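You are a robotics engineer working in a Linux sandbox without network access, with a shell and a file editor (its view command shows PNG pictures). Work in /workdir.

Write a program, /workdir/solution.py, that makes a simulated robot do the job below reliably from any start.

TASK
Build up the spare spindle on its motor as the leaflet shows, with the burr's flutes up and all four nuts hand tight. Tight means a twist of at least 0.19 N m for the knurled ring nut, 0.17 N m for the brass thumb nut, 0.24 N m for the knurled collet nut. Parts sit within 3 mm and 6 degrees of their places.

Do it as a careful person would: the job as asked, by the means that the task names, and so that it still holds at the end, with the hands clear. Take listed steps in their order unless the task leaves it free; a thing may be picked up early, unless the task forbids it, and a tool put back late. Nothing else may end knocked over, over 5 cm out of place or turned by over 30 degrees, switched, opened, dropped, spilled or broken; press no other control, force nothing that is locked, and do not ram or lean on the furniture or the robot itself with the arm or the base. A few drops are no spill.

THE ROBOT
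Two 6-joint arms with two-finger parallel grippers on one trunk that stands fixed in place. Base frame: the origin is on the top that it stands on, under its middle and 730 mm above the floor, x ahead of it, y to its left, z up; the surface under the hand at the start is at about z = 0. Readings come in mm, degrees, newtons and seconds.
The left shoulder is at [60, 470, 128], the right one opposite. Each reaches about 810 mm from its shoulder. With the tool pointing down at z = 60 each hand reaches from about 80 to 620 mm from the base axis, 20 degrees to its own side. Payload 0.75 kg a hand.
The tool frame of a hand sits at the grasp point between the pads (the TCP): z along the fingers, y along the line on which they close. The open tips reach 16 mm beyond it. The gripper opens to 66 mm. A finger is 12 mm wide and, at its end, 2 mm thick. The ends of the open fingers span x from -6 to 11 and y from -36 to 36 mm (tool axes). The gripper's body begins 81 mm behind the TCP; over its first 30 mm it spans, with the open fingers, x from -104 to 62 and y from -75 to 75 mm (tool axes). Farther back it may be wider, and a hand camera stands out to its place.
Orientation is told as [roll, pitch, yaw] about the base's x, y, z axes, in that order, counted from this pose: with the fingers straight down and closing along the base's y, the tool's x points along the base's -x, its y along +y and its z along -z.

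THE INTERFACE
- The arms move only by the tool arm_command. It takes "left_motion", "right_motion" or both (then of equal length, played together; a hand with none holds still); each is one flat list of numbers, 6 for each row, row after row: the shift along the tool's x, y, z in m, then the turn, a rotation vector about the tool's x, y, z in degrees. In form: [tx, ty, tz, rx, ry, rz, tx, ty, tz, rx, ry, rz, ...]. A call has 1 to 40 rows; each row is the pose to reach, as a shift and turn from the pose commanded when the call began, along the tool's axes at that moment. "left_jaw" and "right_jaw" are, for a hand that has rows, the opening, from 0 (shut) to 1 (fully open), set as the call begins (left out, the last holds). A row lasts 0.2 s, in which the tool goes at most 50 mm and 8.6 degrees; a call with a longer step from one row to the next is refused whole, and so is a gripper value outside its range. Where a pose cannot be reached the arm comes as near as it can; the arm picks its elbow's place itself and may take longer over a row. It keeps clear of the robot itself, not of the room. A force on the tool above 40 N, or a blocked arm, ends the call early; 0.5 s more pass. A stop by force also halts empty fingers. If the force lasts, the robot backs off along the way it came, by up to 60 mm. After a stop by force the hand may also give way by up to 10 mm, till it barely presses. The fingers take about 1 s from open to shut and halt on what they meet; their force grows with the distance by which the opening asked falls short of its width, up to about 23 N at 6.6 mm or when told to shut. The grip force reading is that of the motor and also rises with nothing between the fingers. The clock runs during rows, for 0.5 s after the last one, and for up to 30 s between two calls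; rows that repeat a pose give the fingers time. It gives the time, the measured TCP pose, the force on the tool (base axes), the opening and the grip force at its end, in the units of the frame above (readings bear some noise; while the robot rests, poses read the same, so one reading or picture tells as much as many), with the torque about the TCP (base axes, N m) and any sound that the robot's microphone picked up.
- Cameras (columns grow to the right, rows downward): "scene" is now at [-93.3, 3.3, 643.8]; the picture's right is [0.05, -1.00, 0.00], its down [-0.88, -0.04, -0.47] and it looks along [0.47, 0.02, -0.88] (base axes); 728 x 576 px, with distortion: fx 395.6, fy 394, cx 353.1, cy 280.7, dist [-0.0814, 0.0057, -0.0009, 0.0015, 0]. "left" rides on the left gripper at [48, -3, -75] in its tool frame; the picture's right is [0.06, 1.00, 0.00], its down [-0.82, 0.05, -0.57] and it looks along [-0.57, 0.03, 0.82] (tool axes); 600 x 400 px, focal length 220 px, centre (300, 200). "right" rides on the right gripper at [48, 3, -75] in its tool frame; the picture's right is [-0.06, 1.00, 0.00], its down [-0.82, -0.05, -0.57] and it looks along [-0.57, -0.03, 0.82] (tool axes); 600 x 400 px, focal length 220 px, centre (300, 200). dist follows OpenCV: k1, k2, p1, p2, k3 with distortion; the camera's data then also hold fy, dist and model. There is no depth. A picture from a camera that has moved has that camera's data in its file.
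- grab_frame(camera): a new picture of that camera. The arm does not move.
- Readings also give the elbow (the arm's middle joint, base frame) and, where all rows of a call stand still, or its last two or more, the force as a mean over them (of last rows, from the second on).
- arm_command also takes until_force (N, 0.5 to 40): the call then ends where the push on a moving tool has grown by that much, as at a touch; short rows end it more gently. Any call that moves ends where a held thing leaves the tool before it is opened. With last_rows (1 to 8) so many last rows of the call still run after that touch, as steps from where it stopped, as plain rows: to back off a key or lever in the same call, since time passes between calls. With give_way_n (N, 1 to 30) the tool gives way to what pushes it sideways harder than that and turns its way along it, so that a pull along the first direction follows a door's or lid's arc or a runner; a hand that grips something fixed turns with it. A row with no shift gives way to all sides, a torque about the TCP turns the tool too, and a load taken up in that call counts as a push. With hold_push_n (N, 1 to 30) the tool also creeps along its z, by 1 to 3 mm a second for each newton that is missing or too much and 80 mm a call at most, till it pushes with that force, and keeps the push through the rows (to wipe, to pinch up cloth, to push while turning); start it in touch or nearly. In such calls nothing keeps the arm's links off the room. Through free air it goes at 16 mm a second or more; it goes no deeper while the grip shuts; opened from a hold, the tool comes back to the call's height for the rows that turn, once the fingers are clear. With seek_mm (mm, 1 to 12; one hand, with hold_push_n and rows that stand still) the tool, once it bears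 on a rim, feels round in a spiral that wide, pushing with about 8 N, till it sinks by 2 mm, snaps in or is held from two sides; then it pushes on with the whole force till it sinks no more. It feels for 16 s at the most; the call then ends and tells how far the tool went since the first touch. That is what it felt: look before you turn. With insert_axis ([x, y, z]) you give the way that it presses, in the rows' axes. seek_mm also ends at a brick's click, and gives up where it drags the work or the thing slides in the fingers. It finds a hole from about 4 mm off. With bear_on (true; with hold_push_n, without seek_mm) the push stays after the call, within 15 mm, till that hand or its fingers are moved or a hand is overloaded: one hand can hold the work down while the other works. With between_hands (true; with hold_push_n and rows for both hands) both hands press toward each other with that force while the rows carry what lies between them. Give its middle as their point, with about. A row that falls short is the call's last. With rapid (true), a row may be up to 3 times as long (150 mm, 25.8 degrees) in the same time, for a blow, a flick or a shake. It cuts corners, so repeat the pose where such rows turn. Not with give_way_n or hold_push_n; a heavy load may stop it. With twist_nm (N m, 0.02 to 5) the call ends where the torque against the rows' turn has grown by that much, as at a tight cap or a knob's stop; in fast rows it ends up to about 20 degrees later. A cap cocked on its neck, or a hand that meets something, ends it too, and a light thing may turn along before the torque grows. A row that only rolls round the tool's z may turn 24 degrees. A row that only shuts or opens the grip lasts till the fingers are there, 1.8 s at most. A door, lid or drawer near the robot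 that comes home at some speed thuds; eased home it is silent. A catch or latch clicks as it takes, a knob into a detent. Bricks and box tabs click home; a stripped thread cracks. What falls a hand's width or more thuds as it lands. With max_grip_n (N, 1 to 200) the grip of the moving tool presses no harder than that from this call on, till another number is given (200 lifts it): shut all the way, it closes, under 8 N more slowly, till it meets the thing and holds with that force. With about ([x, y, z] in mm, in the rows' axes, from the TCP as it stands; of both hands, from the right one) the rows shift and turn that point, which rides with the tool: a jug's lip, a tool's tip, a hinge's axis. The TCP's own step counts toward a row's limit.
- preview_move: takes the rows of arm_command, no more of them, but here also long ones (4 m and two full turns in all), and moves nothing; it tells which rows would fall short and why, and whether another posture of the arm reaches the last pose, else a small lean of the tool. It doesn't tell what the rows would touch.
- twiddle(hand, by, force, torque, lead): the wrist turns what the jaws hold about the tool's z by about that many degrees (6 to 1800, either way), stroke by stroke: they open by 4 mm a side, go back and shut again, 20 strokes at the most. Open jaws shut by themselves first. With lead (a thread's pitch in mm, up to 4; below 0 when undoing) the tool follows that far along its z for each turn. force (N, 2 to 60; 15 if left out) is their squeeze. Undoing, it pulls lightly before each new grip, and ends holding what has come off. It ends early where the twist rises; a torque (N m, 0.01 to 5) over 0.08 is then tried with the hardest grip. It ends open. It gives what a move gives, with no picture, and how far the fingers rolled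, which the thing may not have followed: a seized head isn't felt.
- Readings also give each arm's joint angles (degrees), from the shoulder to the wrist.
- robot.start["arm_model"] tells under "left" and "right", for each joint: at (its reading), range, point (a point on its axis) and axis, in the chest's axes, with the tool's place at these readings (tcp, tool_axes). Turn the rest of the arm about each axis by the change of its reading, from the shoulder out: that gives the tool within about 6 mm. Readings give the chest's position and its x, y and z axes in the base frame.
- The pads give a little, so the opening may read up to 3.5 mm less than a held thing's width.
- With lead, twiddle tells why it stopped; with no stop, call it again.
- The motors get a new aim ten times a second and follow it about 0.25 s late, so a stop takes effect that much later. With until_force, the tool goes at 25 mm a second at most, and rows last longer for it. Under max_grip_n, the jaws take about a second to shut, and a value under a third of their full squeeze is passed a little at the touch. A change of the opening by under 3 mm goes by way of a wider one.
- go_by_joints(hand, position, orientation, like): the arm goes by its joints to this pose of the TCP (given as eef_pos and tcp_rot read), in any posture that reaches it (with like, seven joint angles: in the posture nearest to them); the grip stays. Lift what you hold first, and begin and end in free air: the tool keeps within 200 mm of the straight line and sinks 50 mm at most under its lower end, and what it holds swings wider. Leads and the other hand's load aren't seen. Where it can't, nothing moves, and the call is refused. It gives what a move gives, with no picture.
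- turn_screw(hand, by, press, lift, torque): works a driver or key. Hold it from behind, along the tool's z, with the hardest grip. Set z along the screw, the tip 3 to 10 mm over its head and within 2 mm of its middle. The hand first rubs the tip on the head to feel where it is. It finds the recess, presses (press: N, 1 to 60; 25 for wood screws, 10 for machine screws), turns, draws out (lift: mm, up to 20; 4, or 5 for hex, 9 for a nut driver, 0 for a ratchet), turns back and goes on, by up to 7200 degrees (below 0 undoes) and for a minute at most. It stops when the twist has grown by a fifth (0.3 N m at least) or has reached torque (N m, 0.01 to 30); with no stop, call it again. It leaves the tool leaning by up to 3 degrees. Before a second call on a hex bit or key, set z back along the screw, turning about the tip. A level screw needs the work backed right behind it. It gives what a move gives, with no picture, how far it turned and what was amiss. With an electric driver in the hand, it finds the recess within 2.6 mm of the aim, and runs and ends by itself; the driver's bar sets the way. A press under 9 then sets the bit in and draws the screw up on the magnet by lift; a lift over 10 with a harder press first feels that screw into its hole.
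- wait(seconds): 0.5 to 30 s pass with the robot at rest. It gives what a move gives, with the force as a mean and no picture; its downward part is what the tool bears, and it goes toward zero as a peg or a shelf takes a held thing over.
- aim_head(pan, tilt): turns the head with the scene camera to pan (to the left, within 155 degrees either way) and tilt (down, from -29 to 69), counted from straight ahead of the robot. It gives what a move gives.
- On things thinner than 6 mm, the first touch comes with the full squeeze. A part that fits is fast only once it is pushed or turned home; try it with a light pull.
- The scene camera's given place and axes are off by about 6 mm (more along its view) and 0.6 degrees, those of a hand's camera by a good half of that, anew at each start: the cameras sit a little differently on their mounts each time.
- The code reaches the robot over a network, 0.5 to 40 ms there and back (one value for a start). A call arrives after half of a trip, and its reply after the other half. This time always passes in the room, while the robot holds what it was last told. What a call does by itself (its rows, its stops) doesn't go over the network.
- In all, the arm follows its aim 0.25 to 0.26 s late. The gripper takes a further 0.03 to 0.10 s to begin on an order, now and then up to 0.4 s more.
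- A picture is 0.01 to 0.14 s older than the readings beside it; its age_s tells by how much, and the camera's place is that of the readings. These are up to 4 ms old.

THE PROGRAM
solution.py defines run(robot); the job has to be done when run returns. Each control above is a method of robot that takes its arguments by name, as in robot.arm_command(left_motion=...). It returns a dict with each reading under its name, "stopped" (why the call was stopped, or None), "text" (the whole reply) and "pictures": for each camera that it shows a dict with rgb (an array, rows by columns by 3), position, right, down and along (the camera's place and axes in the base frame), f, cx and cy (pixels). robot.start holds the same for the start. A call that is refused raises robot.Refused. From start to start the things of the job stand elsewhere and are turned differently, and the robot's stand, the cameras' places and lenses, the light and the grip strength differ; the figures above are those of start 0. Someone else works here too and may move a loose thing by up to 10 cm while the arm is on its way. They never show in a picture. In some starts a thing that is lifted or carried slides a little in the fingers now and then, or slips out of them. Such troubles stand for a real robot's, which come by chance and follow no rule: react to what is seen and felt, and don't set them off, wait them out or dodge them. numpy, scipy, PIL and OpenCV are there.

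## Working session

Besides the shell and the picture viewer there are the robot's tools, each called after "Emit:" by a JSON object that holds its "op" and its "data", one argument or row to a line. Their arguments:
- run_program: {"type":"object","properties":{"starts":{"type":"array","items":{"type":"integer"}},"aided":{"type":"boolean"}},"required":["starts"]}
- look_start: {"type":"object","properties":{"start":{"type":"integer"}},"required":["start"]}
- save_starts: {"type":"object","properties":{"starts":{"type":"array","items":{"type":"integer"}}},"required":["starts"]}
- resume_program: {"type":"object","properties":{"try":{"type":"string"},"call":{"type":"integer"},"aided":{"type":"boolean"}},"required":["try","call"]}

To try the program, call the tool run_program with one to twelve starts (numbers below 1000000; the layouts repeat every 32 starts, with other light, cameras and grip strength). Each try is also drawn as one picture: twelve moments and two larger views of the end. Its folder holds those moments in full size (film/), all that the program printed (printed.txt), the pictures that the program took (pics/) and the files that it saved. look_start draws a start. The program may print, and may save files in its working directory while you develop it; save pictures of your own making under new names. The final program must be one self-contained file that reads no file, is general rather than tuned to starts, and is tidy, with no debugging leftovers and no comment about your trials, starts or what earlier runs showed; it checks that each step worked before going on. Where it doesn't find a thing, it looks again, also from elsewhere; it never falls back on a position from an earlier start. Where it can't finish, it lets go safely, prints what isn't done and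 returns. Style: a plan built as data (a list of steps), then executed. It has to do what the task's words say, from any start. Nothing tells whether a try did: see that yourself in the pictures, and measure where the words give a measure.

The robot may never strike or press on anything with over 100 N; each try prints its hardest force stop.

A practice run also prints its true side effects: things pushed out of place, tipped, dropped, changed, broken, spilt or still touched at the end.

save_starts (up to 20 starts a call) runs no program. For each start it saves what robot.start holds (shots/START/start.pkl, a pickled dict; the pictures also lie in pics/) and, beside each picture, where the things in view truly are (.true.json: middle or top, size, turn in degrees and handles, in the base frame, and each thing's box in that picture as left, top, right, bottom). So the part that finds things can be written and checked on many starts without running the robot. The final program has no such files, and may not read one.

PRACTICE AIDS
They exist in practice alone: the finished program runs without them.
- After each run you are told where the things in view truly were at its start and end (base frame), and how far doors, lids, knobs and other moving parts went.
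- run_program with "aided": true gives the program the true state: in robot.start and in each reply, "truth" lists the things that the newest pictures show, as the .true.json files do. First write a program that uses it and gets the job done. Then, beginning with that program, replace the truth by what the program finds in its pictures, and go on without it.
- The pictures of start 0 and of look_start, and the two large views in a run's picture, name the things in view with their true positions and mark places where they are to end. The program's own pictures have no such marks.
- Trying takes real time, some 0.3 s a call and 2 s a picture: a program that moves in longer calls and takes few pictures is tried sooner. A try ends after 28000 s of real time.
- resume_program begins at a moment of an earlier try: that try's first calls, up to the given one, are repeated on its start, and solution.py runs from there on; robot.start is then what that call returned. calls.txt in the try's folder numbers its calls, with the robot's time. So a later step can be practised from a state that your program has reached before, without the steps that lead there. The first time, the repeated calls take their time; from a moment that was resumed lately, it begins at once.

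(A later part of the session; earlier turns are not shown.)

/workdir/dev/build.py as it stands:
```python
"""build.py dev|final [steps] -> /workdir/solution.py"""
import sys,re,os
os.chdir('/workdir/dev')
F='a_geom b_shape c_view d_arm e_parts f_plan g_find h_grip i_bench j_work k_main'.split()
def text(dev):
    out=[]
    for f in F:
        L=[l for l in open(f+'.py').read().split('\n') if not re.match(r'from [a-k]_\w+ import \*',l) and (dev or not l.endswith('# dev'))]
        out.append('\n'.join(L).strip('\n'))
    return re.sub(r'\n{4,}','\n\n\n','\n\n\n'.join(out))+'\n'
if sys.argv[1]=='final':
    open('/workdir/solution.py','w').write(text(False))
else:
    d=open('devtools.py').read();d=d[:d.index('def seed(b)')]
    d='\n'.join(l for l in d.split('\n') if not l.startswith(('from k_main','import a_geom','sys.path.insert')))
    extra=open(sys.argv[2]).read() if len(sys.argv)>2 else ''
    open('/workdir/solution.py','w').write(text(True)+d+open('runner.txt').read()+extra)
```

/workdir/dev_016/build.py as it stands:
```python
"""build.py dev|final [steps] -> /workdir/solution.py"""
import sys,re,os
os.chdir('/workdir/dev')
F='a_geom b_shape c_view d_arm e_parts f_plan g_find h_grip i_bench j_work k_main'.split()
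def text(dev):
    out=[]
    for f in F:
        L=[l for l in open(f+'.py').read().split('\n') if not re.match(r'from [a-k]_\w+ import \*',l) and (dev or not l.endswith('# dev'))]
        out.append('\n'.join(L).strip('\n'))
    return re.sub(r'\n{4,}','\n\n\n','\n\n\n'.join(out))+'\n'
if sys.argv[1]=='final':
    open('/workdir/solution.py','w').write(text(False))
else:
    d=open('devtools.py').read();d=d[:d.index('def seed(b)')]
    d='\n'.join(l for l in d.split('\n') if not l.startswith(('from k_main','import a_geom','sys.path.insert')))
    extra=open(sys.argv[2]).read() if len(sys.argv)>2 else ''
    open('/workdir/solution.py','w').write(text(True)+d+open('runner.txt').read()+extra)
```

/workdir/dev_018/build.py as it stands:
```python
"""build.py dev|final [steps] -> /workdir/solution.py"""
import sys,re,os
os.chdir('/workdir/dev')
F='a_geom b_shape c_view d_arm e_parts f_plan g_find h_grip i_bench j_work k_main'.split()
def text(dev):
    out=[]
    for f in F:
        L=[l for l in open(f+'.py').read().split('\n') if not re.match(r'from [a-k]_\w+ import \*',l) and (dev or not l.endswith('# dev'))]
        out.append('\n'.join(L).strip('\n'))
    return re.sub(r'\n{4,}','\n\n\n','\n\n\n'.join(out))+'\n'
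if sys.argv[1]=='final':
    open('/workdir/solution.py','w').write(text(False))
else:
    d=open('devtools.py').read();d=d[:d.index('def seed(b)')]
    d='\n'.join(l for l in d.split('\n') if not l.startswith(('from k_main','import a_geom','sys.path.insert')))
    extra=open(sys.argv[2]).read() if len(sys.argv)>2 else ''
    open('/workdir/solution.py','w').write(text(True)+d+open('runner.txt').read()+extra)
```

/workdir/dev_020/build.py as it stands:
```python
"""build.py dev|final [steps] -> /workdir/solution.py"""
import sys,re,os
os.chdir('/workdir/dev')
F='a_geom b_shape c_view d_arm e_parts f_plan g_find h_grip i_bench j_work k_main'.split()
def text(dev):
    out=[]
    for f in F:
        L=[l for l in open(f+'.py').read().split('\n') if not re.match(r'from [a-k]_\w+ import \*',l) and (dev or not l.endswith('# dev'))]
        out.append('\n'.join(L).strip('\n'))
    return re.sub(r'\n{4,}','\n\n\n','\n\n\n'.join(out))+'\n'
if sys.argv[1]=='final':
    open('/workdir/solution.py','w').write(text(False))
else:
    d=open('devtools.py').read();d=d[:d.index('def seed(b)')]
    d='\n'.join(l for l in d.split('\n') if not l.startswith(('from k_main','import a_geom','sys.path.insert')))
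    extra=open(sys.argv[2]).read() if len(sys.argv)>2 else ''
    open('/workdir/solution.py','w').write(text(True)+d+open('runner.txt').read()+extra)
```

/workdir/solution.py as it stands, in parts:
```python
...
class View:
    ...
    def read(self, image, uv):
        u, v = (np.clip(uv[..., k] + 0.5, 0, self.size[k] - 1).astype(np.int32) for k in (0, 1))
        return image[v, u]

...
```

```bash
cd /workdir && cat dev/plantest.py dev/h_grip.py dev/i_bench.py
```

```text
import os,sys;sys.path.insert(0,'/workdir/dev');os.chdir('/tmp')
from devtools import *
from truth import things
def fake(s):
    L,m=things(s);stand=shift(-m[0],-m[1]);arms=[]
    for h in HANDS:
        a=Arm.__new__(Arm);a.hand=h;a.root=a.foot=stand@pose(p=SHOULDERS[h]);a.errors=np.zeros(len(DOUBT));a.drift=np.eye(4);a.gap=66;a.lens=LENSES[h];a.load=None;a.refuses=lambda T,a=a:norm((a.root-T)[:2,3])<150;a.q=RESTS[h];arms.append(a)
    f=f'/workdir/dev/layouts/{s}.pkl';K={k.name:k for k in KINDS}
    if not os.path.exists(f):
        st=pickle.load(open(f'/workdir/shots/{s}/start.pkl','rb'));p=st['pictures']['scene'];v=View(p,camera_of(p));v.camera=inv(find_motor(v))@v.camera
        foot=find_leaflet(v);P=[]
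        for t in L:
            k=K.get(t['name']);xy=t['p'][:2]
            if not k:continue
            if t['tilt']<3 or t['tilt']>177:R=rz(t['yaw']+90)@ry(t['tilt'])
            elif t['tilt']<80:R=tipped(downhill(xy,k.shape.radius+5) or 0,t['tilt'])@rz(t['yaw']+90)
            else:R=locate(k,[v],xy,3,[]).T[:3,:3];R=tipped(heading(R[:,2]),k.lying)@rz(heading(R[:,2]))
            T=rested(k.shape,R,xy) if k is not BURR else shift(*BURR_HOLE,MAT)
            if 3<t['tilt']<80:T[2,3]+=t['p'][2]-carry(T,k.shape.middle)[2]
            P.append((k.name,T))
        os.makedirs('/workdir/dev/layouts',exist_ok=True);pickle.dump((foot,P),open(f,'wb'))
    foot,P=pickle.load(open(f,'rb'))
    return stand,arms,[Part(K[n],T) for n,T in P],[Body(SHEET,foot@SHEET_LEAN),Body(SHEET_FOOT,foot)]
if __name__=='__main__':
  for s in map(int,sys.argv[1:]):
    stand,arms,P,LF=fake(s);t0=time.time();out=[]
    for st in PLAN:
        k=st.kind;C=[p for p in P if p.kind is k and not p.fitted]
        if not C:print('  missing',k.name);P.append(Part(k,st.place.pose()));P[-1].fitted=True;continue
        p=max(C,key=lambda p:p.middle[1]*np.sign(st.place.at[1]+.5));line=f'  {k.name:20}{p.middle[:2].round()} {round(p.tilt)}';n=0;worst=0
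        for n in range(5):
            B=[Body(RIG,np.eye(4))]+fixtures(stand)+LF+[o for o in P if o is not p]
            g=plan_grip(p,st.place,st.leans,arms,B)
            if not g:line+=' NONE';worst=99;break
            z=g.hold[:3,2];worst=max(worst,g.cost)
            line+=f" | {g.arm.hand[0]} c{g.cost:.1f} lean {np.degrees(np.arctan2(-z[0],-z[2])):.0f} world {angle(g.take[:3,2],-UP):.0f}"+('' if g.place is st.place else f" to {np.round(g.place.at)} {angle(g.place.stance[:,2],UP):.0f}")
            a=g.arm;a.load=None;a.gap=66;a.q=RESTS[a.hand];q1=a.joints(g.take@shift(z=-BACK_OFF))
            try:
                t1=time.time();route(a,q1,B+[p]);a.q=a.joints(shift(z=LIFT)@g.take);a.gap=k.width;a.load=Part(k,g.hold)
                route(a,a.joints(g.place.pose(g.spin,g.place.top+18)@inv(g.hold)),B)
                if time.time()-t1>4:line+=f' SLOWROUTE {time.time()-t1:.0f}';worst=max(worst,8)
            except Trouble as e:line+=' NOROUTE'+str(a.load is not None);worst=99
            a.load=None;a.gap=66
            p.T=g.place.pose(g.spin)
            if g.place is st.place:break
        if n or worst>7.5:print(s,line,flush=True)
        p.T=st.place.pose(0,st.thread and st.thread.home);p.fitted=True
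    print('layout',s,stand[0,3],round(time.time()-t0),flush=True)
from g_find import *

# ---------------------------------------------------------------- choosing a grip

BACK_OFF = 50.0           # from where the open hand looks at what it is about to take
LIFT = 26.0
SPARES = (14.0, 7.0)      # by which the jaws open wider than a part: as a rule, and in a tight spot
REACHES = (6, 4.5, 3, 1.5, 0, -1.5, -3)
FLIP = pose(ry(180))


def pinch(spin, lean, height, reach):
    """The tool's pose in a part's frame; the fingertips reach so far past the part's axis."""
    return facing(spin, lean, (0, 0, height)) @ shift(-min(2.0, abs(lean) / 10), 0, reach - TIP)


def opening_for(kind, spare=SPARES[0]):
    return min(JAW, kind.width + spare)


def strain(arm, T):
    """How awkward a tool pose is for an arm; infinite out of its reach."""
    q = arm.rough_joints(T)
    room = joint_room(q)
    if room < 3:
        return np.inf
    return (max(0, 42 - q[2]) / 7 + max(0, q[2] - 140) / 8 + max(0, 35 - q[4]) / 8 + max(0, 12 - room) / 8
            + abs(q[3]) / 45 + abs(q[5]) / 200 + max(0, abs(q[5]) - 100) / 20)


@dataclass
class Place:
    """Where a part is to go, straight down from above. Heights are those of its foot."""
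    at: tuple
    seat: float               # where it comes to rest
    ledges: tuple = ()        # where it may catch on its way, from the top down
    guide: float = 0.0        # the height on the part that has to be led best
    turns: range = range(0, 360, 10)      # by which it may be turned about its axis
    stance: np.ndarray = field(default_factory=lambda: np.eye(3))
    cost: float = 0.0
    base: Body = None         # what the place is on, if that may be pushed about

    def pose(self, spin=0.0, height=None):
        """The pose of a part there, on its seat or at another height."""
        T = pose(self.stance @ rz(spin), (*self.at, self.seat if height is None else height))
        return self.base.T @ T if self.base else T

    @property
    def top(self):
        return max(self.ledges, default=self.seat)


@dataclass
class Grip:
    """A way to take a part and to bring it to a place."""
    arm: Arm
    take: np.ndarray          # the tool's pose as it takes the part
    opening: float
    hold: np.ndarray          # the part's pose in the tool's frame
    place: Place
    spin: float               # of the part at its place
    cost: float


def ways_to_put(arm, kind, hold, place):
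    """The spins of a held part at a place that the arm can reach, each after its cost."""
    found = []
    for spin in place.turns:
        tool = place.pose(spin) @ inv(hold)
        if tool[2, 2] < 0 and (abs(tool[2, 1]) < 0.09 or not kind.round or place.stance[2, 2] > 0.7):
            found.append((max(strain(arm, tool), 0.8 * strain(arm, shift(z=place.top - place.seat + 16) @ tool)), spin))
    return [entry for entry in found if entry[0] < np.inf]


def best_put(arm, kind, hold, places, obstacles):
    """For a part that is held so, the best (cost, place, spin); None if there is no room at any."""
    best, gaps = None, (kind.width, opening_for(kind))
    ways = [(cost + place.cost, place, spin) for place in places for cost, spin in ways_to_put(arm, kind, hold, place)]
    for cost, place, spin in sorted(ways, key=lambda entry: entry[0])[:60]:
        if best and cost > best[0]:
            break
        tool = place.pose(spin, place.seat + 0.5) @ inv(hold)
        tips, rest = hand_room(arm, tool, gaps, obstacles)
        if tips > 0.8 and rest > 3:
            cost += max(0, 2.5 - tips) + max(0, 10 - rest) / 2
            if best is None or cost < best[0]:
                cost += max(0, 3 - hand_room(arm, tool @ shift(z=-40), gaps[1:], obstacles)[1])
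            if best is None or cost < best[0]:
                best = cost, place, spin
    return best


def pinches(part, arms, leans):
    """All pinches of a part that an arm can reach, as (cost, arm, the part's pose, spin, lean, height)."""
    kind, found = part.kind, []
    for T in [part.T] + [part.T @ shift(z=kind.shape.high[2]) @ FLIP] * kind.either_way:
        up = T[2, :3]
        first = heading(up) if norm(up[:2]) > 0.05 else 0 if not kind.round else -heading(T[:3, 0])
        for spin, lean in itertools.product(first + np.arange(0, 360, 15), leans):
            R = T[:3, :3] @ facing(spin, lean)[:3, :3]
            if R[2, 2] > -0.35 or abs(R[2, 1]) > 0.45:
                continue
            for arm, (rank, height) in itertools.product(arms, enumerate(kind.heights)):
                tool = T @ pinch(spin, lean, height, 4)
                if (cost := strain(arm, tool)) < np.inf:
                    cost = (max(cost, strain(arm, tool @ shift(z=-BACK_OFF)) - 1, strain(arm, shift(z=LIFT) @ tool) - 1)
                            + leans[lean] + 0.4 * rank
                            + 8 * abs(R[2, 1]) + 3.4 * (1 + R[2, 2]))
                    found.append((cost, arm, T, spin, lean, height))
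    return sorted((entry for entry in found if entry[0] < np.inf), key=lambda entry: entry[0])


def choose_grip(part, places, arms, bodies, leans, shunned=(), spare=SPARES[0]):
    """The best way to bring a part to one of the places in one go, or None. Tool poses that failed are shunned."""
    kind, best, puts = part.kind, None, {}
    gaps, obstacles, itself = (kind.width, opening_for(kind, spare)), Obstacles(bodies), Obstacles([part])
    least = min((place.cost for place in places), default=None)
    for cost, arm, T, spin, lean, height in pinches(part, arms, leans) if places else ():
        if best and cost + least + 0.5 > best.cost:
            break
        for reach in REACHES:
            hold = inv(pinch(spin, lean, height, reach))
            take = T @ inv(hold)
            key = arm.hand, lean, height, reach, round(spin) * (not kind.round)
            if puts.get(key, True) is None:
                continue
            if min(itself.room(cloud, take, 3) for cloud in hand_clouds(kind.width + 6)) < 2.0:
                continue
            tips, rest = hand_room(arm, take, gaps, obstacles)
            if rest < 1.5 and reach == REACHES[0] and hand_room(arm, take @ shift(z=-9), gaps, obstacles)[1] < 3:
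                break
            if tips < 1.0 or rest < 3 or min(hand_room(arm, take @ shift(z=-BACK_OFF), (JAW,), obstacles)) < 5:
                continue
            if min(min(hand_room(arm, take @ shift(z=-back), gaps[1:], obstacles)) for back in (12, 28)) < 1.0:
                continue
            if key not in puts:
                puts[key] = best_put(arm, kind, inv(pinch(spin * (not kind.round), lean, height, reach)), places, obstacles)
            if puts[key]:
                total = cost + puts[key][0] + (REACHES[0] - reach) / 4 + max(0, 1.8 - tips) + max(0, 10 - rest) / 2
                total += sum(max(0, 6 - norm(between(take, other)) / 10) for other in shunned)
                if best is None or total < best.cost:
                    if arm.refuses(take):
                        break
                    best = Grip(arm, take, gaps[1], hold, puts[key][1], puts[key][2] - spin * kind.round, total)
                if tips > 1.8:
                    break
    return best


def free_spots(kind, arms, bodies, count):
    """Level spots with room for a part and a hand, first those that suit all of these arms."""
    obstacles, found, size = Obstacles(bodies), [], kind.shape.radius
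    round_it = np.concatenate([r * level(np.arange(0, 360, 20)) for r in (0, size / 2, size + 10, size + 26)])
    spots_ = PLACES[30:-30:8, 50:-50:8].reshape(-1, 3)
    for part in (body for body in bodies if isinstance(body, Part)):
        spots_ = spots_[norm((spots_ - part.middle)[:, :2], axis=1) > size + part.shape.radius + 12]
    for at in spots_:
        if at[2] <= MAT and downhill(at[:2], size + 8) is None and obstacles.distance(at + 7 * UP + round_it).min() > 6:
            strains = [min(strain(arm, facing(heading(at - arm.foot[:3, 3]), lean, at + 25 * UP)) + lean / 25
                           for lean in (0, 25)) for arm in arms]
            crowding = max(0, 110 - obstacles.distance(at + [115 * UP])[0]) / 12
            found.append((np.minimum(strains, 7).sum() + crowding + (at[2] < MAT), at[:2]))
    chosen = []
    for _, xy in sorted(found, key=lambda entry: entry[0]):
        if len(chosen) < count and all(norm(xy - other) > 70 for other in chosen):
            chosen.append(xy)
    return chosen


def standing_places(kind, arms, bodies):
    """Places for a part on its foot: some for both arms, and one that is handy for each."""
    spots_ = free_spots(kind, arms, bodies, 4) + [xy for arm in arms for xy in free_spots(kind, [arm], bodies, 1)]
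    return [Place(tuple(xy), ground(xy[None])[0]) for xy in spots_]


def lying_places(kind, arms, bodies):
    """Places for a part on its side, with its top towards an arm, which can then stand it up."""
    places = []
    for arm in arms:
        for xy in free_spots(kind, [arm], bodies, 3):
            azimuth = heading(arm.foot[:2, 3] - xy)
            T = rested(kind.shape, tipped(azimuth, kind.lying) @ rz(azimuth), xy)
            places.append(Place(tuple(T[:2, 3]), T[2, 3], turns=range(0, 360, 10 if kind.round else 180), stance=T[:3, :3]))
    return places


EASY_LEANS = {lean: (abs(lean - 20) / 30) ** 2 for lean in range(-20, 71, 10)}
WIDE_LEANS = EASY_LEANS | {lean: -lean / 15 for lean in range(-60, -29, 10)}
ALL_LEANS = {lean: abs(abs(lean) - 90) / 60 for lean in range(-150, 151, 10) if abs(lean) > 35}
DETOUR = 5.0              # the cost of putting a part down on the way


def cheapest(*grips):
    return min(filter(None, grips), key=lambda grip: grip.cost, default=None)


def plan_grip(part, place, leans, arms, bodies, shunned=()):
    """The next grip that gets a part to its place: straight there, or first to where it can be taken better."""
    kind = part.kind

    def direct(part, *more):
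        return choose_grip(part, [place], arms, bodies, leans, *more)

    def standing_up(part, *more):
        return choose_grip(part, stops, arms, bodies, WIDE_LEANS, *more)

    def priced(places, *ways):
        """Those places from which the part can go on, with what that costs."""
        for stop in places:
            onward = cheapest(*(way(Part(kind, stop.pose())) for way in ways))
            stop.cost = DETOUR + onward.cost if onward else np.inf
        return [stop for stop in places if stop.cost < np.inf]

    stops = sides = None
    for spare in SPARES:
        best = direct(part, shunned, spare)
        if not best or best.cost > 10:
            stops = stops or priced(standing_places(kind, arms, bodies), direct)
            best = cheapest(best, standing_up(part, shunned, spare))
        if part.T[2, 2] < 0.9 and (not best or best.cost > 14):
            sides = sides or priced(lying_places(kind, arms, bodies), direct, standing_up)
            best = cheapest(best, choose_grip(part, sides, arms, bodies, ALL_LEANS, shunned, spare))
        if best:
            return best
    return None
from h_grip import *

# ---------------------------------------------------------------- the bench

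RESTS = {"left": np.array([-12.0, -35.0, 112.0, 0.0, 100.0, 0.0]), "right": np.array([12.0, -35.0, 112.0, 0.0, 100.0, 0.0])}
GAZES = ((3, 55), (3, 65), (20, 50), (-15, 50))

# Views that cover the bench: (point looked at, azimuth, lean, distance).
SURVEY = {
    "left": (((0, 130, MAT), -65, -5, 330), ((-130, 200, 0), -100, -10, 260), ((40, 350, 0), -25, -10, 270),
             ((180, 220, 0), -35, 0, 250), ((150, 20, MAT), -75, 10, 250)),
    "right": (((0, -130, MAT), 65, -5, 330), ((-130, -190, 0), 100, -10, 250), ((10, -340, 0), 30, -10, 250),
              ((120, -230, MAT), 60, -10, 240), ((130, -60, MAT), 75, 10, 250))}
# The points on its own side that a hand looks at from close by when something is missing.
SWEEP = ((-110, 10), (-130, 160), (-110, 310), (20, 340), (150, 300), (20, 170), (150, 150), (150, 10))
CONVINCING = 22           # a score that no stray edges reach from close by


class Bench:
    """The robot, and what it knows of the things before it. Poses are told on the board, from the motor's place."""

    def __init__(self, robot):
        self.robot = robot
        self.motor, self.board = Body(MOTOR, np.eye(4)), Body(KIT_BOARD, np.eye(4))
        self.motor_pushed = False                 # since it was last seen from both sides
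        self.leaflet, self.parts = [], []
        self.views, self.unclear = [], []         # pictures since a part was last moved, and what they leave open
        self.phantoms = []                        # what seemed to be parts, but was none from close by
        motor = next((T for gaze in GAZES if (T := find_motor(head_view(robot, gaze))) is not None), None)
        if motor is None:
            raise Trouble("the motor is not in sight")
        stand = inv(pose(rz(heading(motor[:3, 0])), (*motor[:2, 3], 0)))
        self.fixtures = fixtures(stand)
        self.arms = {hand: Arm(robot, hand, stand) for hand in HANDS}

    def now(self): return max(arm.reply['time'] for arm in self.arms.values()), self.robot.n  # dev
    def bodies(self, *but):
        return [self.motor, self.board] + self.fixtures + self.leaflet + [part for part in self.parts if part not in but]

    def covers(self):
        """What may hide a loose part, other than loose parts."""
        return [self.motor, self.board] + self.fixtures[1:] + self.leaflet

    def backdrop(self):
        """What has edges that could pass for those of a part."""
        return [self.motor, self.board, Body(BOLT_HEADS, self.motor.T)] + self.leaflet[:1]

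    def built(self):
        return [self.motor] + [part for part in self.parts if part.fitted]

    def loose(self, kind=None):
        return [part for part in self.parts if not part.fitted and kind in (None, part.kind)]

    def forget(self, part):
        self.parts.remove(part)
        self.views, self.unclear = [], [part]

    # -- moving

    def go(self, arm, goal):
        """Takes an arm to a posture, with the other one out of its way."""
        if goal is not RESTS[arm.hand]:
            self.rest(arm)
        path = route(arm, goal, self.bodies(), 22 if len(arm.sights) > 1 else 50)
        arm.sag *= 0.4
        stopped = arm.follow(path + path[-1:] * 2, None if arm.load else JAW)
        if stopped:
            raise Trouble(f"the {arm.hand} arm was stopped on its way: {stopped}")

    def rest(self, *but):
        for arm in self.arms.values():
            if arm not in but and np.abs(arm.q - RESTS[arm.hand]).max() > 8:
                self.go(arm, RESTS[arm.hand])

    # -- looking

    def look(self, arm, between_fingers=False, at_motor=False):
        """A picture from a hand, placed by the motor and the board in it."""
        view = arm.snap()
        covers = self.parts + ([Body(arm.load.shape, arm.tool @ arm.load.T)] if arm.load else [])
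        keep_look(self, arm, view, covers)  # dev
        view.motor = self.motor_in(arm, view, covers) if at_motor else None
        if view.motor is not None and norm(between(self.motor.T, view.motor)) > 2.0:
            self.motor_pushed = True
            self.move_motor(view.motor)
        arm.sight(view, Body(Group(self.board, self.motor), np.eye(4)), covers)
        if between_fingers:
            view.unmask()
        view.discount(self.backdrop(), covers)
        return view

    def motor_in(self, arm, view, covers):
        """Where on the board a picture shows the motor, which the work may have pushed; None if it doesn't tell."""
        if len(arm.sights) < 6 or norm(view.eye - self.motor.middle) > 300:
            return None
        spread = 4 * arm.expected(view)[1]
        board = fit(self.board, [view], spread, covers + [self.motor], (3, 2, 1.5), spacing=4)
        if board.share < 0.75 or board.count < 90:
            return None
        motor, pushed = Body(MOTOR, board.T @ self.motor.T), spread_of(5, 5, 0.01, 0.01, 0.01, 3)
        spread = np.linalg.inv(np.linalg.inv(spread) + board.sharpness)
        steps = np.array([(x, y, 0, 0, 0, a) for x in range(-12, 13) for y in range(-12, 13) for a in range(-8, 9)])
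        afar = nudged(motor.T, steps[edge_scores(motor, [view], steps, covers, 6).argmax()])
        near, far = (fit(motor, [view], spread + pushed, covers, (3, 2, 1.5, 1.5), start, 4) for start in (motor.T, afar))
        found = far if far.share > near.share + 0.1 else near
        if found.count < 135 or found.share < 0.48:
            return None
        spread = spread + np.linalg.inv(0.3 * found.sharpness + np.linalg.inv(100 * (spread + pushed)))
        x, y, *_, yaw = pushed @ np.linalg.solve(pushed + spread, between(motor.T, found.T))
        return self.motor.T @ pose(rz(yaw), (x, y, 0))

    def move_motor(self, T):
        move = T @ inv(self.motor.T)
        for body in self.built():
            body.T = move @ body.T
        log('  MOTOR', between(np.eye(4), self.motor.T)[[0, 1, 5]], true(self, Kind('spindle motor', *[0] * 5), np.zeros(3)))  # dev

    def settle_motor(self):
        """Finds the place of a motor that has been pushed, from both sides."""
        views = []
        for arm, swerve in itertools.product(self.arms.values(), (-30, 30)) if self.motor_pushed else ():
            views += self.look_at(arm, self.motor.T[:3, 3] + 70 * UP, heading(-arm.foot[:3, 3]) + swerve, 25, 210)
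        if steps := [between(self.motor.T, view.motor) for view in views if view.motor is not None]:
            self.move_motor(nudged(self.motor.T, np.mean(steps, 0)))
        self.motor_pushed = False

    def look_over(self, gaze):
        """Adds a picture from the head."""
        self.rest()
        view = head_view(self.robot, gaze)
        if (motor := find_motor(view)) is not None:
            view.camera = inv(motor) @ view.camera
            if not self.leaflet and (foot := find_leaflet(view)) is not None:
                self.leaflet = [Body(SHEET, foot @ SHEET_LEAN), Body(SHEET_FOOT, foot)]
            view.discount(self.backdrop())
            self.views.append(view)
            keep(view, 'head')  # dev

    def look_at(self, arm, target, azimuth, lean, distance, margin=24.0, but=()):
        """Adds a picture from a hand; none if the hand cannot get there."""
        goal = viewpoint(arm, np.array(target, float), self.bodies(*but), azimuth, lean, distance, margin if arm.sights else 70)
        if goal is None:
            return []
        try:
            self.go(arm, goal)
        except Trouble as trouble:
            log('  NO VIEW', trouble)  # dev
            return []
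        self.views.append(self.look(arm, at_motor=target[2] > 60 and norm(target[:2]) < 60))
        keep(self.views[-1], 'survey' if distance > 235 else 'near', at=target)  # dev
        return self.views[-1:]

    def nearer_arm(self, point):
        return min(self.arms.values(), key=lambda arm: norm(point - arm.foot[:3, 3]))

    def survey(self, swerve=0):
        for hand in HANDS:
            for target, azimuth, lean, distance in SURVEY[hand]:
                self.look_at(self.arms[hand], target, azimuth + swerve, lean, distance, 30)

    def sweep(self, arm, swerve):
        side = np.sign(arm.foot[1, 3])
        for x, y in SWEEP:
            target = np.array([x, side * y, MAT])
            self.look_at(arm, target, heading(target - arm.foot[:3, 3]) + side * swerve, 10, 190, 40)

    def note_parts(self):
        found, self.unclear = search(self.views, self.covers(), self.parts, self.phantoms)
        self.parts += found
        log('  found', [(p.kind.name[-8:], p.middle.round().tolist(), round(p.tilt), round(p.share, 2)) for p in found], 'unclear', [(p.kind.name[-8:], p.middle.round().tolist(), round(p.score)) for p in self.unclear])  # dev

    def take_stock(self):
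        """Finds the leaflet and the parts."""
        for gaze in GAZES:
            if not self.leaflet:
                self.look_over(gaze)
        self.survey()
        self.fixtures = fixtures(np.mean([arm.foot @ inv(arm.shoulder) for arm in self.arms.values()], 0))
        self.note_parts()
        for kind in KINDS:
            with contextlib.suppress(Trouble):
                self.seek(kind, kind.count, (0,))

    def seek(self, kind, count, swerves=(0, -40)):
        """Looks further and further afield until so many loose parts of a kind are known."""
        def enough():
            self.note_parts()
            guesses = []
            for guess in self.unclear:
                if guess.kind is kind and all(norm(guess.middle - other.middle) > 20 for other in guesses):
                    guesses.append(guess)
            for guess in guesses[:3]:
                if len(self.loose(kind)) < count and not any(guess.meets(part) for part in self.parts):
                    self.inspect(guess)
            return len(self.loose(kind)) >= count

        if len(self.loose(kind)) >= count:
            return
        for last in [part for part in self.unclear if part.kind is kind and not self.views]:
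            arm = self.nearer_arm(last.middle)
            self.look_at(arm, last.middle, heading(last.middle - arm.foot[:3, 3]), -10, 300)
            if enough():
                return
        for gaze, swerve in zip(GAZES, swerves):
            if swerve or len(self.views) < 8:
                self.views, self.phantoms = [], [] if swerve else self.phantoms
                self.look_over(gaze)
                self.survey(swerve)
                self.parts = [part for part in self.parts if part.fitted]
            if enough():
                return
            for hand in reversed(HANDS):
                self.sweep(self.arms[hand], 35 + 1.5 * swerve)
                if enough():
                    return
        raise Hopeless(f"the {kind.name} is nowhere to be seen")

    def inspect(self, part):
        """Looks closely at a part, from two sides unless it plainly stands upright; None if it isn't there."""
        arm, views, found = self.nearer_arm(part.middle), [], part
        azimuth, covers = heading(part.middle - arm.foot[:3, 3]), self.covers() + [p for p in self.parts if p is not part]
        kinds = next(kinds for _, _, kinds in CLUES if part.kind in kinds)
        kinds = [kind for kind in kinds if kind is part.kind or sum(p.kind is kind for p in self.parts) < kind.count]
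        for swerve, lean in ((0, 25), (80, 0), (-80, 0)):
            views += self.look_at(arm, found.middle, azimuth + swerve, lean, 115 + 1.5 * part.shape.radius, but=[part])
            if views:
                askew = len(views) > 1 and found.share < SURE
                found = max((locate(kind, views, part.middle[:2], 8, covers, askew) for kind in kinds), key=lambda p: p.score)
                log('  inspect', found.kind.name, found.middle, round(angle(found.T[:3, 2], UP)), found.flat, round(found.share, 2), round(found.score), true(self, found.kind, found.middle))  # dev
                keep(views[-1], 'inspect', bodies=[(found.kind.name, found.T)])  # dev
                plain = found.flat and found.tilt < 3 and found.score > 2 * CONVINCING
                if found.share > SURE and found.score > CONVINCING and (plain or len(views) > 1) or found.score < 2:
                    break
        if found.share < 0.4 or found.score < CONVINCING:
            if part in self.parts:
                self.forget(part)
            self.phantoms.append(part)
            return None
        self.parts = [other for other in self.parts if other is not part] + [found]
        return found

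    def fetchable(self, kind, xy):
        """A loose part of this kind, just seen from close by; of two, the one that lies to the side of xy."""
        self.seek(kind, 1)
        part = max(self.loose(kind), key=lambda part: part.middle[1] * np.sign(xy[1] + 0.5) + 1000 * (part.middle[2] > FLANGE))
        if part.middle[2] > FLANGE:
            return part
        found = self.inspect(part)
        if found is None or found.kind is not kind:
            raise Lost(f"the {kind.name} is not where it was")
        return found
```

```bash
cd /workdir && python dev/build.py dev && python -c "import ast;ast.parse(open('solution.py').read());import solution" && rm -rf dev_021 && mkdir dev_021 && cp dev/*.py dev/runner.txt dev_021/ && cat dev/runner.txt
```

```text
_run=run
_init=Fitter.__init__
def _dev_init(s,robot):
    L=[t for t in robot.truth.values() if t['name']=='spindle motor']
    s.m=np.array(L[0]['centre'])*(1,1,0) if L else np.zeros(3)
    robot.last=getattr(robot.__dict__,'get')('last',[]);robot.fitter=s
    _init(s,robot)
Fitter.__init__=_dev_init
def run(robot):
    robot=Rec(robot)
    try: _run(robot)
    except Exception:
        import traceback;log(traceback.format_exc());print(traceback.format_exc()[-600:])
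    log('END cpu',round(time.process_time()),robot.fitter.now())
```

Emit:
{"op": "run_program", "data": {
  "starts": [8,28,122,35,38,39,47,54,57,63],
  "aided": true
}}

```text
start 8: the program ran to its end; ended at 1192 s after 823 calls; force stops 0; side effects: none; picture: runs/021_start8/film.png
truly, at the start (base frame, mm): steel dowel middle [411.0, 91.0, 27.0], turned -40.0 degrees; steel dowel middle [190.0, 34.0, 27.0], turned -67.0 degrees; end shield middle [365.0, 195.0, 23.0], turned -90.0 degrees; ball bearing middle [88.0, 208.0, 6.0], turned 95.0 degrees; ball bearing middle [474.0, 347.0, 6.0], turned 135.0 degrees; brass spacer middle [245.0, 360.0, 20.0], turned -175.0 degrees; nose housing middle [224.0, 238.0, 50.0], turned -178.0 degrees; dust ring middle [193.0, 89.0, 17.0], turned 83.0 degrees; spring collet middle [327.0, -279.0, 26.0], turned 85.0 degrees; gold trimming burr middle [385.0, -260.0, 43.0], turned -90.0 degrees; knurled ring nut middle [460.0, 208.0, 6.0], turned 16.0 degrees; brass thumb nut middle [447.0, 53.0, 8.0], turned 146.0 degrees; brass thumb nut middle [429.0, -94.0, 20.0], turned -18.0 degrees; knurled collet nut middle [401.0, -342.0, 12.0], turned -120.0 degrees; spindle motor middle [290.0, 30.0, 114.0], turned -90.0 degrees; spindle kit board middle [305.0, 30.0, 12.0], turned -90.0 degrees
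truly, at the end (base frame, mm): steel dowel middle [262.0, 2.0, 97.0], turned -124.0 degrees; end shield middle [291.0, 30.0, 105.0], turned -91.0 degrees; nose housing middle [291.0, 30.0, 142.0], turned 89.0 degrees; dust ring middle [291.0, 30.0, 185.0], turned 99.0 degrees; spring collet middle [290.0, 30.0, 215.0], turned 148.0 degrees; gold trimming burr middle [290.0, 30.0, 233.0], turned -30.0 degrees; brass thumb nut middle [291.0, 79.0, 188.0], turned 27.0 degrees; brass thumb nut middle [290.0, -19.0, 188.0], turned -37.0 degrees; knurled collet nut middle [291.0, 30.0, 220.0], turned -46.0 degrees; spindle leaflet middle [581.0, -269.0, 133.0], turned -90.0 degrees
The spindle is built up.

start 28: the program ran to its end; ended at 1625 s after 1006 calls; force stops 0; side effects: none; picture: runs/021_start28/film.png
truly, at the start (base frame, mm): steel dowel middle [201.0, -43.0, 27.0], turned 55.0 degrees; steel dowel middle [168.0, 105.0, 15.0], turned -147.0 degrees; end shield middle [326.0, 199.0, 23.0], turned -171.0 degrees; ball bearing middle [77.0, 338.0, 6.0], turned 25.0 degrees; ball bearing middle [503.0, 212.0, 6.0], turned 53.0 degrees; brass spacer middle [303.0, 381.0, 15.0], turned 170.0 degrees; nose housing middle [84.0, 200.0, 29.0], turned 104.0 degrees; dust ring middle [170.0, -195.0, 15.0], turned -81.0 degrees; spring collet middle [449.0, -65.0, 8.0], turned 92.0 degrees; gold trimming burr middle [385.0, -260.0, 43.0], turned -90.0 degrees; knurled ring nut middle [272.0, -176.0, 18.0], turned 38.0 degrees; brass thumb nut middle [425.0, -267.0, 20.0], turned -66.0 degrees; brass thumb nut middle [446.0, -171.0, 8.0], turned 166.0 degrees; knurled collet nut middle [335.0, -231.0, 24.0], turned 125.0 degrees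; spindle motor middle [290.0, 30.0, 114.0], turned -90.0 degrees; spindle kit board middle [305.0, 30.0, 12.0], turned -90.0 degrees
truly, at the end (base frame, mm): steel dowel middle [262.0, 2.0, 97.0], turned 1.0 degrees; end shield middle [290.0, 30.0, 105.0], turned 90.0 degrees; nose housing middle [290.0, 30.0, 142.0], turned -90.0 degrees; dust ring middle [290.0, 30.0, 185.0], turned 162.0 degrees; spring collet middle [290.0, 30.0, 215.0], turned 57.0 degrees; gold trimming burr middle [290.0, 30.0, 233.0], turned -30.0 degrees; brass thumb nut middle [290.0, -19.0, 188.0], turned -53.0 degrees; brass thumb nut middle [290.0, 79.0, 188.0], turned -104.0 degrees; knurled collet nut middle [290.0, 30.0, 220.0], turned 153.0 degrees; spindle leaflet middle [574.0, -270.0, 133.0], turned -90.0 degrees
The spindle is built up.

start 122: the program ran to its end; ended at 1890 s after 1125 calls; force stops 0; side effects: none; picture: runs/021_start122/film.png
truly, at the start (base frame, mm): steel dowel middle [194.0, -94.0, 27.0], turned 170.0 degrees; steel dowel middle [451.0, -99.0, 4.0], turned -89.0 degrees; end shield middle [398.0, 216.0, 23.0], turned -5.0 degrees; ball bearing middle [56.0, 328.0, 6.0], turned -90.0 degrees; ball bearing middle [228.0, 237.0, 18.0], turned 63.0 degrees; brass spacer middle [250.0, 409.0, 8.0], turned -32.0 degrees; nose housing middle [465.0, 338.0, 38.0], turned -148.0 degrees; dust ring middle [279.0, -370.0, 5.0], turned 177.0 degrees; spring collet middle [427.0, -36.0, 26.0], turned -156.0 degrees; gold trimming burr middle [385.0, -260.0, 43.0], turned -90.0 degrees; knurled ring nut middle [308.0, -159.0, 18.0], turned 63.0 degrees; brass thumb nut middle [464.0, 21.0, 8.0], turned -28.0 degrees;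 brass thumb nut middle [197.0, -198.0, 20.0], turned 167.0 degrees; knurled collet nut middle [274.0, -270.0, 24.0], turned -57.0 degrees; spindle motor middle [290.0, 30.0, 114.0], turned -90.0 degrees; spindle kit board middle [305.0, 30.0, 12.0], turned -90.0 degrees
truly, at the end (base frame, mm): steel dowel middle [262.0, 2.0, 97.0], turned 153.0 degrees; end shield middle [290.0, 30.0, 105.0], turned -90.0 degrees; nose housing middle [291.0, 30.0, 142.0], turned 90.0 degrees; dust ring middle [290.0, 30.0, 185.0], turned 158.0 degrees; spring collet middle [290.0, 30.0, 215.0], turned -156.0 degrees; gold trimming burr middle [290.0, 30.0, 233.0], turned -80.0 degrees; brass thumb nut middle [290.0, 79.0, 188.0], turned -46.0 degrees; brass thumb nut middle [290.0, -19.0, 188.0], turned 136.0 degrees; knurled collet nut middle [290.0, 30.0, 220.0], turned -107.0 degrees; spindle leaflet middle [565.0, -234.0, 133.0], turned -90.0 degrees
The spindle is built up.

start 35: the program ran to its end; ended at 1219 s after 807 calls; force stops 0; side effects: none; picture: runs/021_start35/film.png
truly, at the start (base frame, mm): steel dowel middle [158.0, -249.0, 4.0], turned -90.0 degrees; steel dowel middle [200.0, -21.0, 27.0], turned 38.0 degrees; end shield middle [139.0, 294.0, 19.0], turned -40.0 degrees; ball bearing middle [343.0, 364.0, 18.0], turned -34.0 degrees; ball bearing middle [553.0, 45.0, 6.0], turned -132.0 degrees; brass spacer middle [453.0, 230.0, 8.0], turned 177.0 degrees; nose housing middle [335.0, 240.0, 50.0], turned 13.0 degrees; dust ring middle [273.0, -385.0, 5.0], turned -74.0 degrees; spring collet middle [421.0, 50.0, 26.0], turned 104.0 degrees; gold trimming burr middle [385.0, -260.0, 43.0], turned -90.0 degrees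; knurled ring nut middle [474.0, 53.0, 6.0], turned 53.0 degrees; brass thumb nut middle [130.0, -119.0, 8.0], turned -61.0 degrees; brass thumb nut middle [375.0, -68.0, 20.0], turned 128.0 degrees; knurled collet nut middle [140.0, -212.0, 12.0], turned -102.0 degrees; spindle motor middle [290.0, 30.0, 114.0], turned -90.0 degrees; spindle kit board middle [305.0, 30.0, 12.0], turned -90.0 degrees
truly, at the end (base frame, mm): steel dowel middle [262.0, 2.0, 97.0], turned -140.0 degrees; steel dowel middle [318.0, 58.0, 97.0], turned -48.0 degrees; end shield middle [290.0, 30.0, 105.0], turned 90.0 degrees; nose housing middle [290.0, 30.0, 142.0], turned -90.0 degrees; dust ring middle [290.0, 30.0, 185.0], turned -104.0 degrees; spring collet middle [290.0, 30.0, 215.0], turned 45.0 degrees; gold trimming burr middle [289.0, 30.0, 233.0], turned -30.0 degrees; brass thumb nut middle [290.0, -19.0, 188.0], turned -110.0 degrees; brass thumb nut middle [290.0, 79.0, 188.0], turned 135.0 degrees; knurled collet nut middle [290.0, 30.0, 220.0], turned -120.0 degrees; spindle leaflet middle [584.0, -228.0, 133.0], turned -90.0 degrees
The spindle is built up.

start 38: the program ran to its end; ended at 1294 s after 876 calls; force stops 0; side effects: none; picture: runs/021_start38/film.png
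truly, at the start (base frame, mm): steel dowel middle [323.0, -199.0, 27.0], turned -174.0 degrees; steel dowel middle [451.0, -200.0, 15.0], turned 175.0 degrees; end shield middle [306.0, 212.0, 23.0], turned -35.0 degrees; ball bearing middle [290.0, 470.0, 6.0], turned -158.0 degrees; ball bearing middle [193.0, 379.0, 15.0], turned -101.0 degrees; brass spacer middle [163.0, 130.0, 15.0], turned 55.0 degrees; nose housing middle [470.0, 208.0, 38.0], turned -87.0 degrees; dust ring middle [307.0, -388.0, 5.0], turned 154.0 degrees; spring collet middle [233.0, -303.0, 26.0], turned -12.0 degrees; gold trimming burr middle [385.0, -260.0, 43.0], turned -90.0 degrees; knurled ring nut middle [160.0, -245.0, 12.0], turned -49.0 degrees; brass thumb nut middle [446.0, -113.0, 8.0], turned -174.0 degrees; brass thumb nut middle [374.0, -338.0, 8.0], turned -180.0 degrees; knurled collet nut middle [253.0, -234.0, 24.0], turned 10.0 degrees; spindle motor middle [290.0, 30.0, 114.0], turned -90.0 degrees; spindle kit board middle [305.0, 30.0, 12.0], turned -90.0 degrees
truly, at the end (base frame, mm): steel dowel middle [318.0, 58.0, 97.0], turned 102.0 degrees; steel dowel middle [262.0, 2.0, 97.0], turned -176.0 degrees; end shield middle [290.0, 30.0, 105.0], turned -90.0 degrees; nose housing middle [290.0, 30.0, 142.0], turned -90.0 degrees; dust ring middle [289.0, 30.0, 185.0], turned -90.0 degrees; spring collet middle [290.0, 30.0, 215.0], turned -118.0 degrees; gold trimming burr middle [290.0, 30.0, 233.0], turned -19.0 degrees; brass thumb nut middle [290.0, 79.0, 188.0], turned -76.0 degrees; brass thumb nut middle [290.0, -19.0, 188.0], turned 176.0 degrees; knurled collet nut middle [290.0, 30.0, 220.0], turned 48.0 degrees; spindle leaflet middle [574.0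, -270.0, 133.0], turned -90.0 degrees
The spindle is built up.

start 39: the program ran to its end; ended at 1196 s after 825 calls; force stops 0; side effects: none; picture: runs/021_start39/film.png
truly, at the start (base frame, mm): steel dowel middle [460.0, -323.0, 15.0], turned 162.0 degrees; steel dowel middle [361.0, -178.0, 27.0], turned -48.0 degrees; end shield middle [462.0, 263.0, 19.0], turned 103.0 degrees; ball bearing middle [360.0, 456.0, 6.0], turned -1.0 degrees; ball bearing middle [157.0, 180.0, 13.0], turned -73.0 degrees; brass spacer middle [334.0, 166.0, 20.0], turned 7.0 degrees; nose housing middle [126.0, 334.0, 38.0], turned -15.0 degrees; dust ring middle [295.0, -234.0, 17.0], turned 104.0 degrees; spring collet middle [448.0, -48.0, 14.0], turned -155.0 degrees; gold trimming burr middle [385.0, -260.0, 43.0], turned -90.0 degrees; knurled ring nut middle [186.0, -240.0, 18.0], turned -101.0 degrees; brass thumb nut middle [449.0, 135.0, 8.0], turned -121.0 degrees; brass thumb nut middle [137.0, -169.0, 8.0], turned 23.0 degrees; knurled collet nut middle [259.0, -75.0, 24.0], turned 118.0 degrees; spindle motor middle [290.0, 30.0, 114.0], turned -90.0 degrees; spindle kit board middle [305.0, 30.0, 12.0], turned -90.0 degrees
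truly, at the end (base frame, mm): steel dowel middle [262.0, 2.0, 97.0], turned 167.0 degrees; steel dowel middle [319.0, 57.0, 97.0], turned -133.0 degrees; end shield middle [291.0, 29.0, 105.0], turned 90.0 degrees; nose housing middle [290.0, 30.0, 142.0], turned 90.0 degrees; dust ring middle [291.0, 30.0, 185.0], turned 164.0 degrees; spring collet middle [291.0, 30.0, 215.0], turned -138.0 degrees; gold trimming burr middle [291.0, 30.0, 233.0], turned -28.0 degrees; brass thumb nut middle [291.0, 79.0, 188.0], turned 160.0 degrees; brass thumb nut middle [290.0, -19.0, 188.0], turned -30.0 degrees; knurled collet nut middle [290.0, 30.0, 220.0], turned 90.0 degrees; spindle leaflet middle [579.0, -293.0, 133.0], turned -91.0 degrees
The spindle is built up.

start 47: the program ran to its end; ended at 1244 s after 831 calls; force stops 0; side effects: none; picture: runs/021_start47/film.png
truly, at the start (base frame, mm): steel dowel middle [350.0, 165.0, 4.0], turned -94.0 degrees; steel dowel middle [242.0, -334.0, 15.0], turned -72.0 degrees; end shield middle [343.0, 63.0, 22.0], turned -68.0 degrees; ball bearing middle [78.0, 323.0, 18.0], turned -112.0 degrees; ball bearing middle [240.0, 255.0, 18.0], turned -147.0 degrees; brass spacer middle [367.0, 276.0, 8.0], turned 134.0 degrees; nose housing middle [78.0, 217.0, 50.0], turned 19.0 degrees; dust ring middle [88.0, -339.0, 5.0], turned 136.0 degrees; spring collet middle [29.0, -121.0, 14.0], turned 157.0 degrees; gold trimming burr middle [285.0, -260.0, 43.0], turned -90.0 degrees; knurled ring nut middle [93.0, 30.0, 18.0], turned 170.0 degrees; brass thumb nut middle [246.0, -178.0, 20.0], turned -138.0 degrees; brass thumb nut middle [333.0, -256.0, 20.0], turned -89.0 degrees; knurled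 collet nut middle [77.0, -213.0, 24.0], turned 116.0 degrees; spindle motor middle [190.0, 30.0, 114.0], turned -90.0 degrees; spindle leaflet middle [465.0, -253.0, 133.0], turned -88.0 degrees
truly, at the end (base frame, mm): steel dowel middle [218.0, 57.0, 97.0], turned 89.0 degrees; steel dowel middle [162.0, 1.0, 97.0], turned -17.0 degrees; end shield middle [190.0, 29.0, 105.0], turned -90.0 degrees; nose housing middle [190.0, 29.0, 142.0], turned 90.0 degrees; dust ring middle [190.0, 29.0, 185.0], turned 6.0 degrees; spring collet middle [190.0, 30.0, 215.0], turned 102.0 degrees; gold trimming burr middle [191.0, 30.0, 233.0], turned -55.0 degrees; brass thumb nut middle [190.0, 79.0, 188.0], turned -70.0 degrees; brass thumb nut middle [190.0, -19.0, 188.0], turned -106.0 degrees; knurled collet nut middle [190.0, 30.0, 220.0], turned -30.0 degrees; spindle leaflet middle [465.0, -253.0, 133.0], turned -88.0 degrees; yellow tray middle [370.0, -755.0, 27.0], turned -90.0 degrees
The spindle is built up.

start 54: the program ran to its end; ended at 1240 s after 839 calls; force stops 0; side effects: none; picture: runs/021_start54/film.png
truly, at the start (base frame, mm): steel dowel middle [440.0, -236.0, 15.0], turned 174.0 degrees; steel dowel middle [333.0, -222.0, 27.0], turned -4.0 degrees; end shield middle [306.0, 194.0, 23.0], turned 18.0 degrees; ball bearing middle [472.0, 276.0, 6.0], turned 51.0 degrees; ball bearing middle [158.0, 250.0, 13.0], turned 155.0 degrees; brass spacer middle [182.0, 405.0, 8.0], turned 109.0 degrees; nose housing middle [471.0, 102.0, 38.0], turned 81.0 degrees; dust ring middle [74.0, -76.0, 5.0], turned -74.0 degrees; spring collet middle [264.0, -299.0, 26.0], turned 144.0 degrees; gold trimming burr middle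 [385.0, -260.0, 43.0], turned -90.0 degrees; knurled ring nut middle [338.0, -138.0, 18.0], turned 137.0 degrees; brass thumb nut middle [428.0, -273.0, 20.0], turned -43.0 degrees; brass thumb nut middle [216.0, -257.0, 20.0], turned -75.0 degrees; knurled collet nut middle [228.0, -170.0, 24.0], turned -8.0 degrees; spindle motor middle [290.0, 30.0, 114.0], turned -90.0 degrees; spindle kit board middle [305.0, 30.0, 12.0], turned -90.0 degrees
truly, at the end (base frame, mm): steel dowel middle [262.0, 2.0, 97.0], turned 169.0 degrees; steel dowel middle [318.0, 58.0, 97.0], turned -88.0 degrees; end shield middle [291.0, 30.0, 105.0], turned -90.0 degrees; nose housing middle [290.0, 30.0, 142.0], turned 90.0 degrees; dust ring middle [290.0, 30.0, 185.0], turned 45.0 degrees; spring collet middle [290.0, 30.0, 215.0], turned 112.0 degrees; gold trimming burr middle [290.0, 29.0, 233.0], turned -106.0 degrees; brass thumb nut middle [290.0, -19.0, 188.0], turned -35.0 degrees; brass thumb nut middle [290.0, 79.0, 188.0], turned -49.0 degrees; knurled collet nut middle [290.0, 30.0, 220.0], turned -9.0 degrees; spindle leaflet middle [574.0, -270.0, 133.0], turned -90.0 degrees
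The spindle is built up.

start 57: the program ran to its end; ended at 1304 s after 932 calls; force stops 0; side effects: none; picture: runs/021_start57/film.png
truly, at the start (base frame, mm): steel dowel middle [323.0, -308.0, 27.0], turned 54.0 degrees; steel dowel middle [473.0, 20.0, 15.0], turned -176.0 degrees; end shield middle [448.0, 195.0, 21.0], turned 145.0 degrees; ball bearing middle [169.0, 198.0, 16.0], turned 99.0 degrees; ball bearing middle [392.0, 381.0, 14.0], turned -19.0 degrees; brass spacer middle [307.0, 323.0, 20.0], turned 22.0 degrees; nose housing middle [255.0, 195.0, 50.0], turned -90.0 degrees; dust ring middle [387.0, -21.0, 17.0], turned -10.0 degrees; spring collet middle [453.0, -169.0, 14.0], turned -133.0 degrees; gold trimming burr middle [385.0, -260.0, 43.0], turned -90.0 degrees; knurled ring nut middle [429.0, -236.0, 18.0], turned 171.0 degrees; brass thumb nut middle [447.0, 54.0, 8.0], turned 35.0 degrees; brass thumb nut middle [156.0, 128.0, 8.0], turned -63.0 degrees; knurled collet nut middle [259.0, -289.0, 24.0], turned -122.0 degrees; spindle motor middle [290.0, 30.0, 114.0], turned -90.0 degrees; spindle kit board middle [305.0, 30.0, 12.0], turned -90.0 degrees
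truly, at the end (base frame, mm): steel dowel middle [262.0, 3.0, 97.0], turned 76.0 degrees; steel dowel middle [318.0, 59.0, 97.0], turned 70.0 degrees; end shield middle [290.0, 30.0, 105.0], turned 91.0 degrees; nose housing middle [290.0, 30.0, 142.0], turned -90.0 degrees; dust ring middle [290.0, 30.0, 185.0], turned -60.0 degrees; spring collet middle [290.0, 31.0, 215.0], turned -110.0 degrees; gold trimming burr middle [290.0, 31.0, 233.0], turned -20.0 degrees; brass thumb nut middle [290.0, -18.0, 188.0], turned -104.0 degrees; brass thumb nut middle [290.0, 80.0, 188.0], turned -112.0 degrees; knurled collet nut middle [290.0, 31.0, 220.0], turned -37.0 degrees; spindle leaflet middle [579.0, -285.0, 133.0], turned -90.0 degrees
The spindle is built up.

start 63: the program ran to its end; ended at 1469 s after 937 calls; force stops 0; side effects: none; picture: runs/021_start63/film.png
truly, at the start (base frame, mm): steel dowel middle [340.0, -70.0, 15.0], turned 28.0 degrees; steel dowel middle [343.0, 82.0, 15.0], turned -134.0 degrees; end shield middle [265.0, 195.0, 23.0], turned -90.0 degrees; ball bearing middle [389.0, 199.0, 6.0], turned -15.0 degrees; ball bearing middle [-5.0, 314.0, 6.0], turned 86.0 degrees; brass spacer middle [325.0, 294.0, 20.0], turned -66.0 degrees; nose housing middle [110.0, 187.0, 50.0], turned 33.0 degrees; dust ring middle [70.0, -223.0, 15.0], turned -107.0 degrees; spring collet middle [383.0, -8.0, 14.0], turned -41.0 degrees; gold trimming burr middle [285.0, -260.0, 43.0], turned -90.0 degrees; knurled ring nut middle [186.0, -157.0, 18.0], turned 78.0 degrees; brass thumb nut middle [292.0, 102.0, 20.0], turned -124.0 degrees; brass thumb nut middle [191.0, -321.0, 10.0], turned 64.0 degrees; knurled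 collet nut middle [289.0, -10.0, 24.0], turned -126.0 degrees; spindle motor middle [190.0, 30.0, 114.0], turned -90.0 degrees; spindle leaflet middle [477.0, -263.0, 133.0], turned -88.0 degrees
truly, at the end (base frame, mm): steel dowel middle [162.0, 2.0, 97.0], turned -11.0 degrees; steel dowel middle [218.0, 58.0, 97.0], turned 108.0 degrees; end shield middle [190.0, 31.0, 105.0], turned -90.0 degrees; nose housing middle [190.0, 31.0, 142.0], turned 89.0 degrees; dust ring middle [190.0, 31.0, 185.0], turned 140.0 degrees; spring collet middle [190.0, 30.0, 215.0], turned -32.0 degrees; gold trimming burr middle [190.0, 29.0, 233.0], turned -65.0 degrees; brass thumb nut middle [190.0, 79.0, 188.0], turned -180.0 degrees; brass thumb nut middle [190.0, -19.0, 188.0], turned -166.0 degrees; knurled collet nut middle [190.0, 30.0, 220.0], turned -75.0 degrees; spindle leaflet middle [477.0, -263.0, 133.0], turned -88.0 degrees; yellow tray middle [370.0, -755.0, 27.0], turned -90.0 degrees
The spindle is built up.
```

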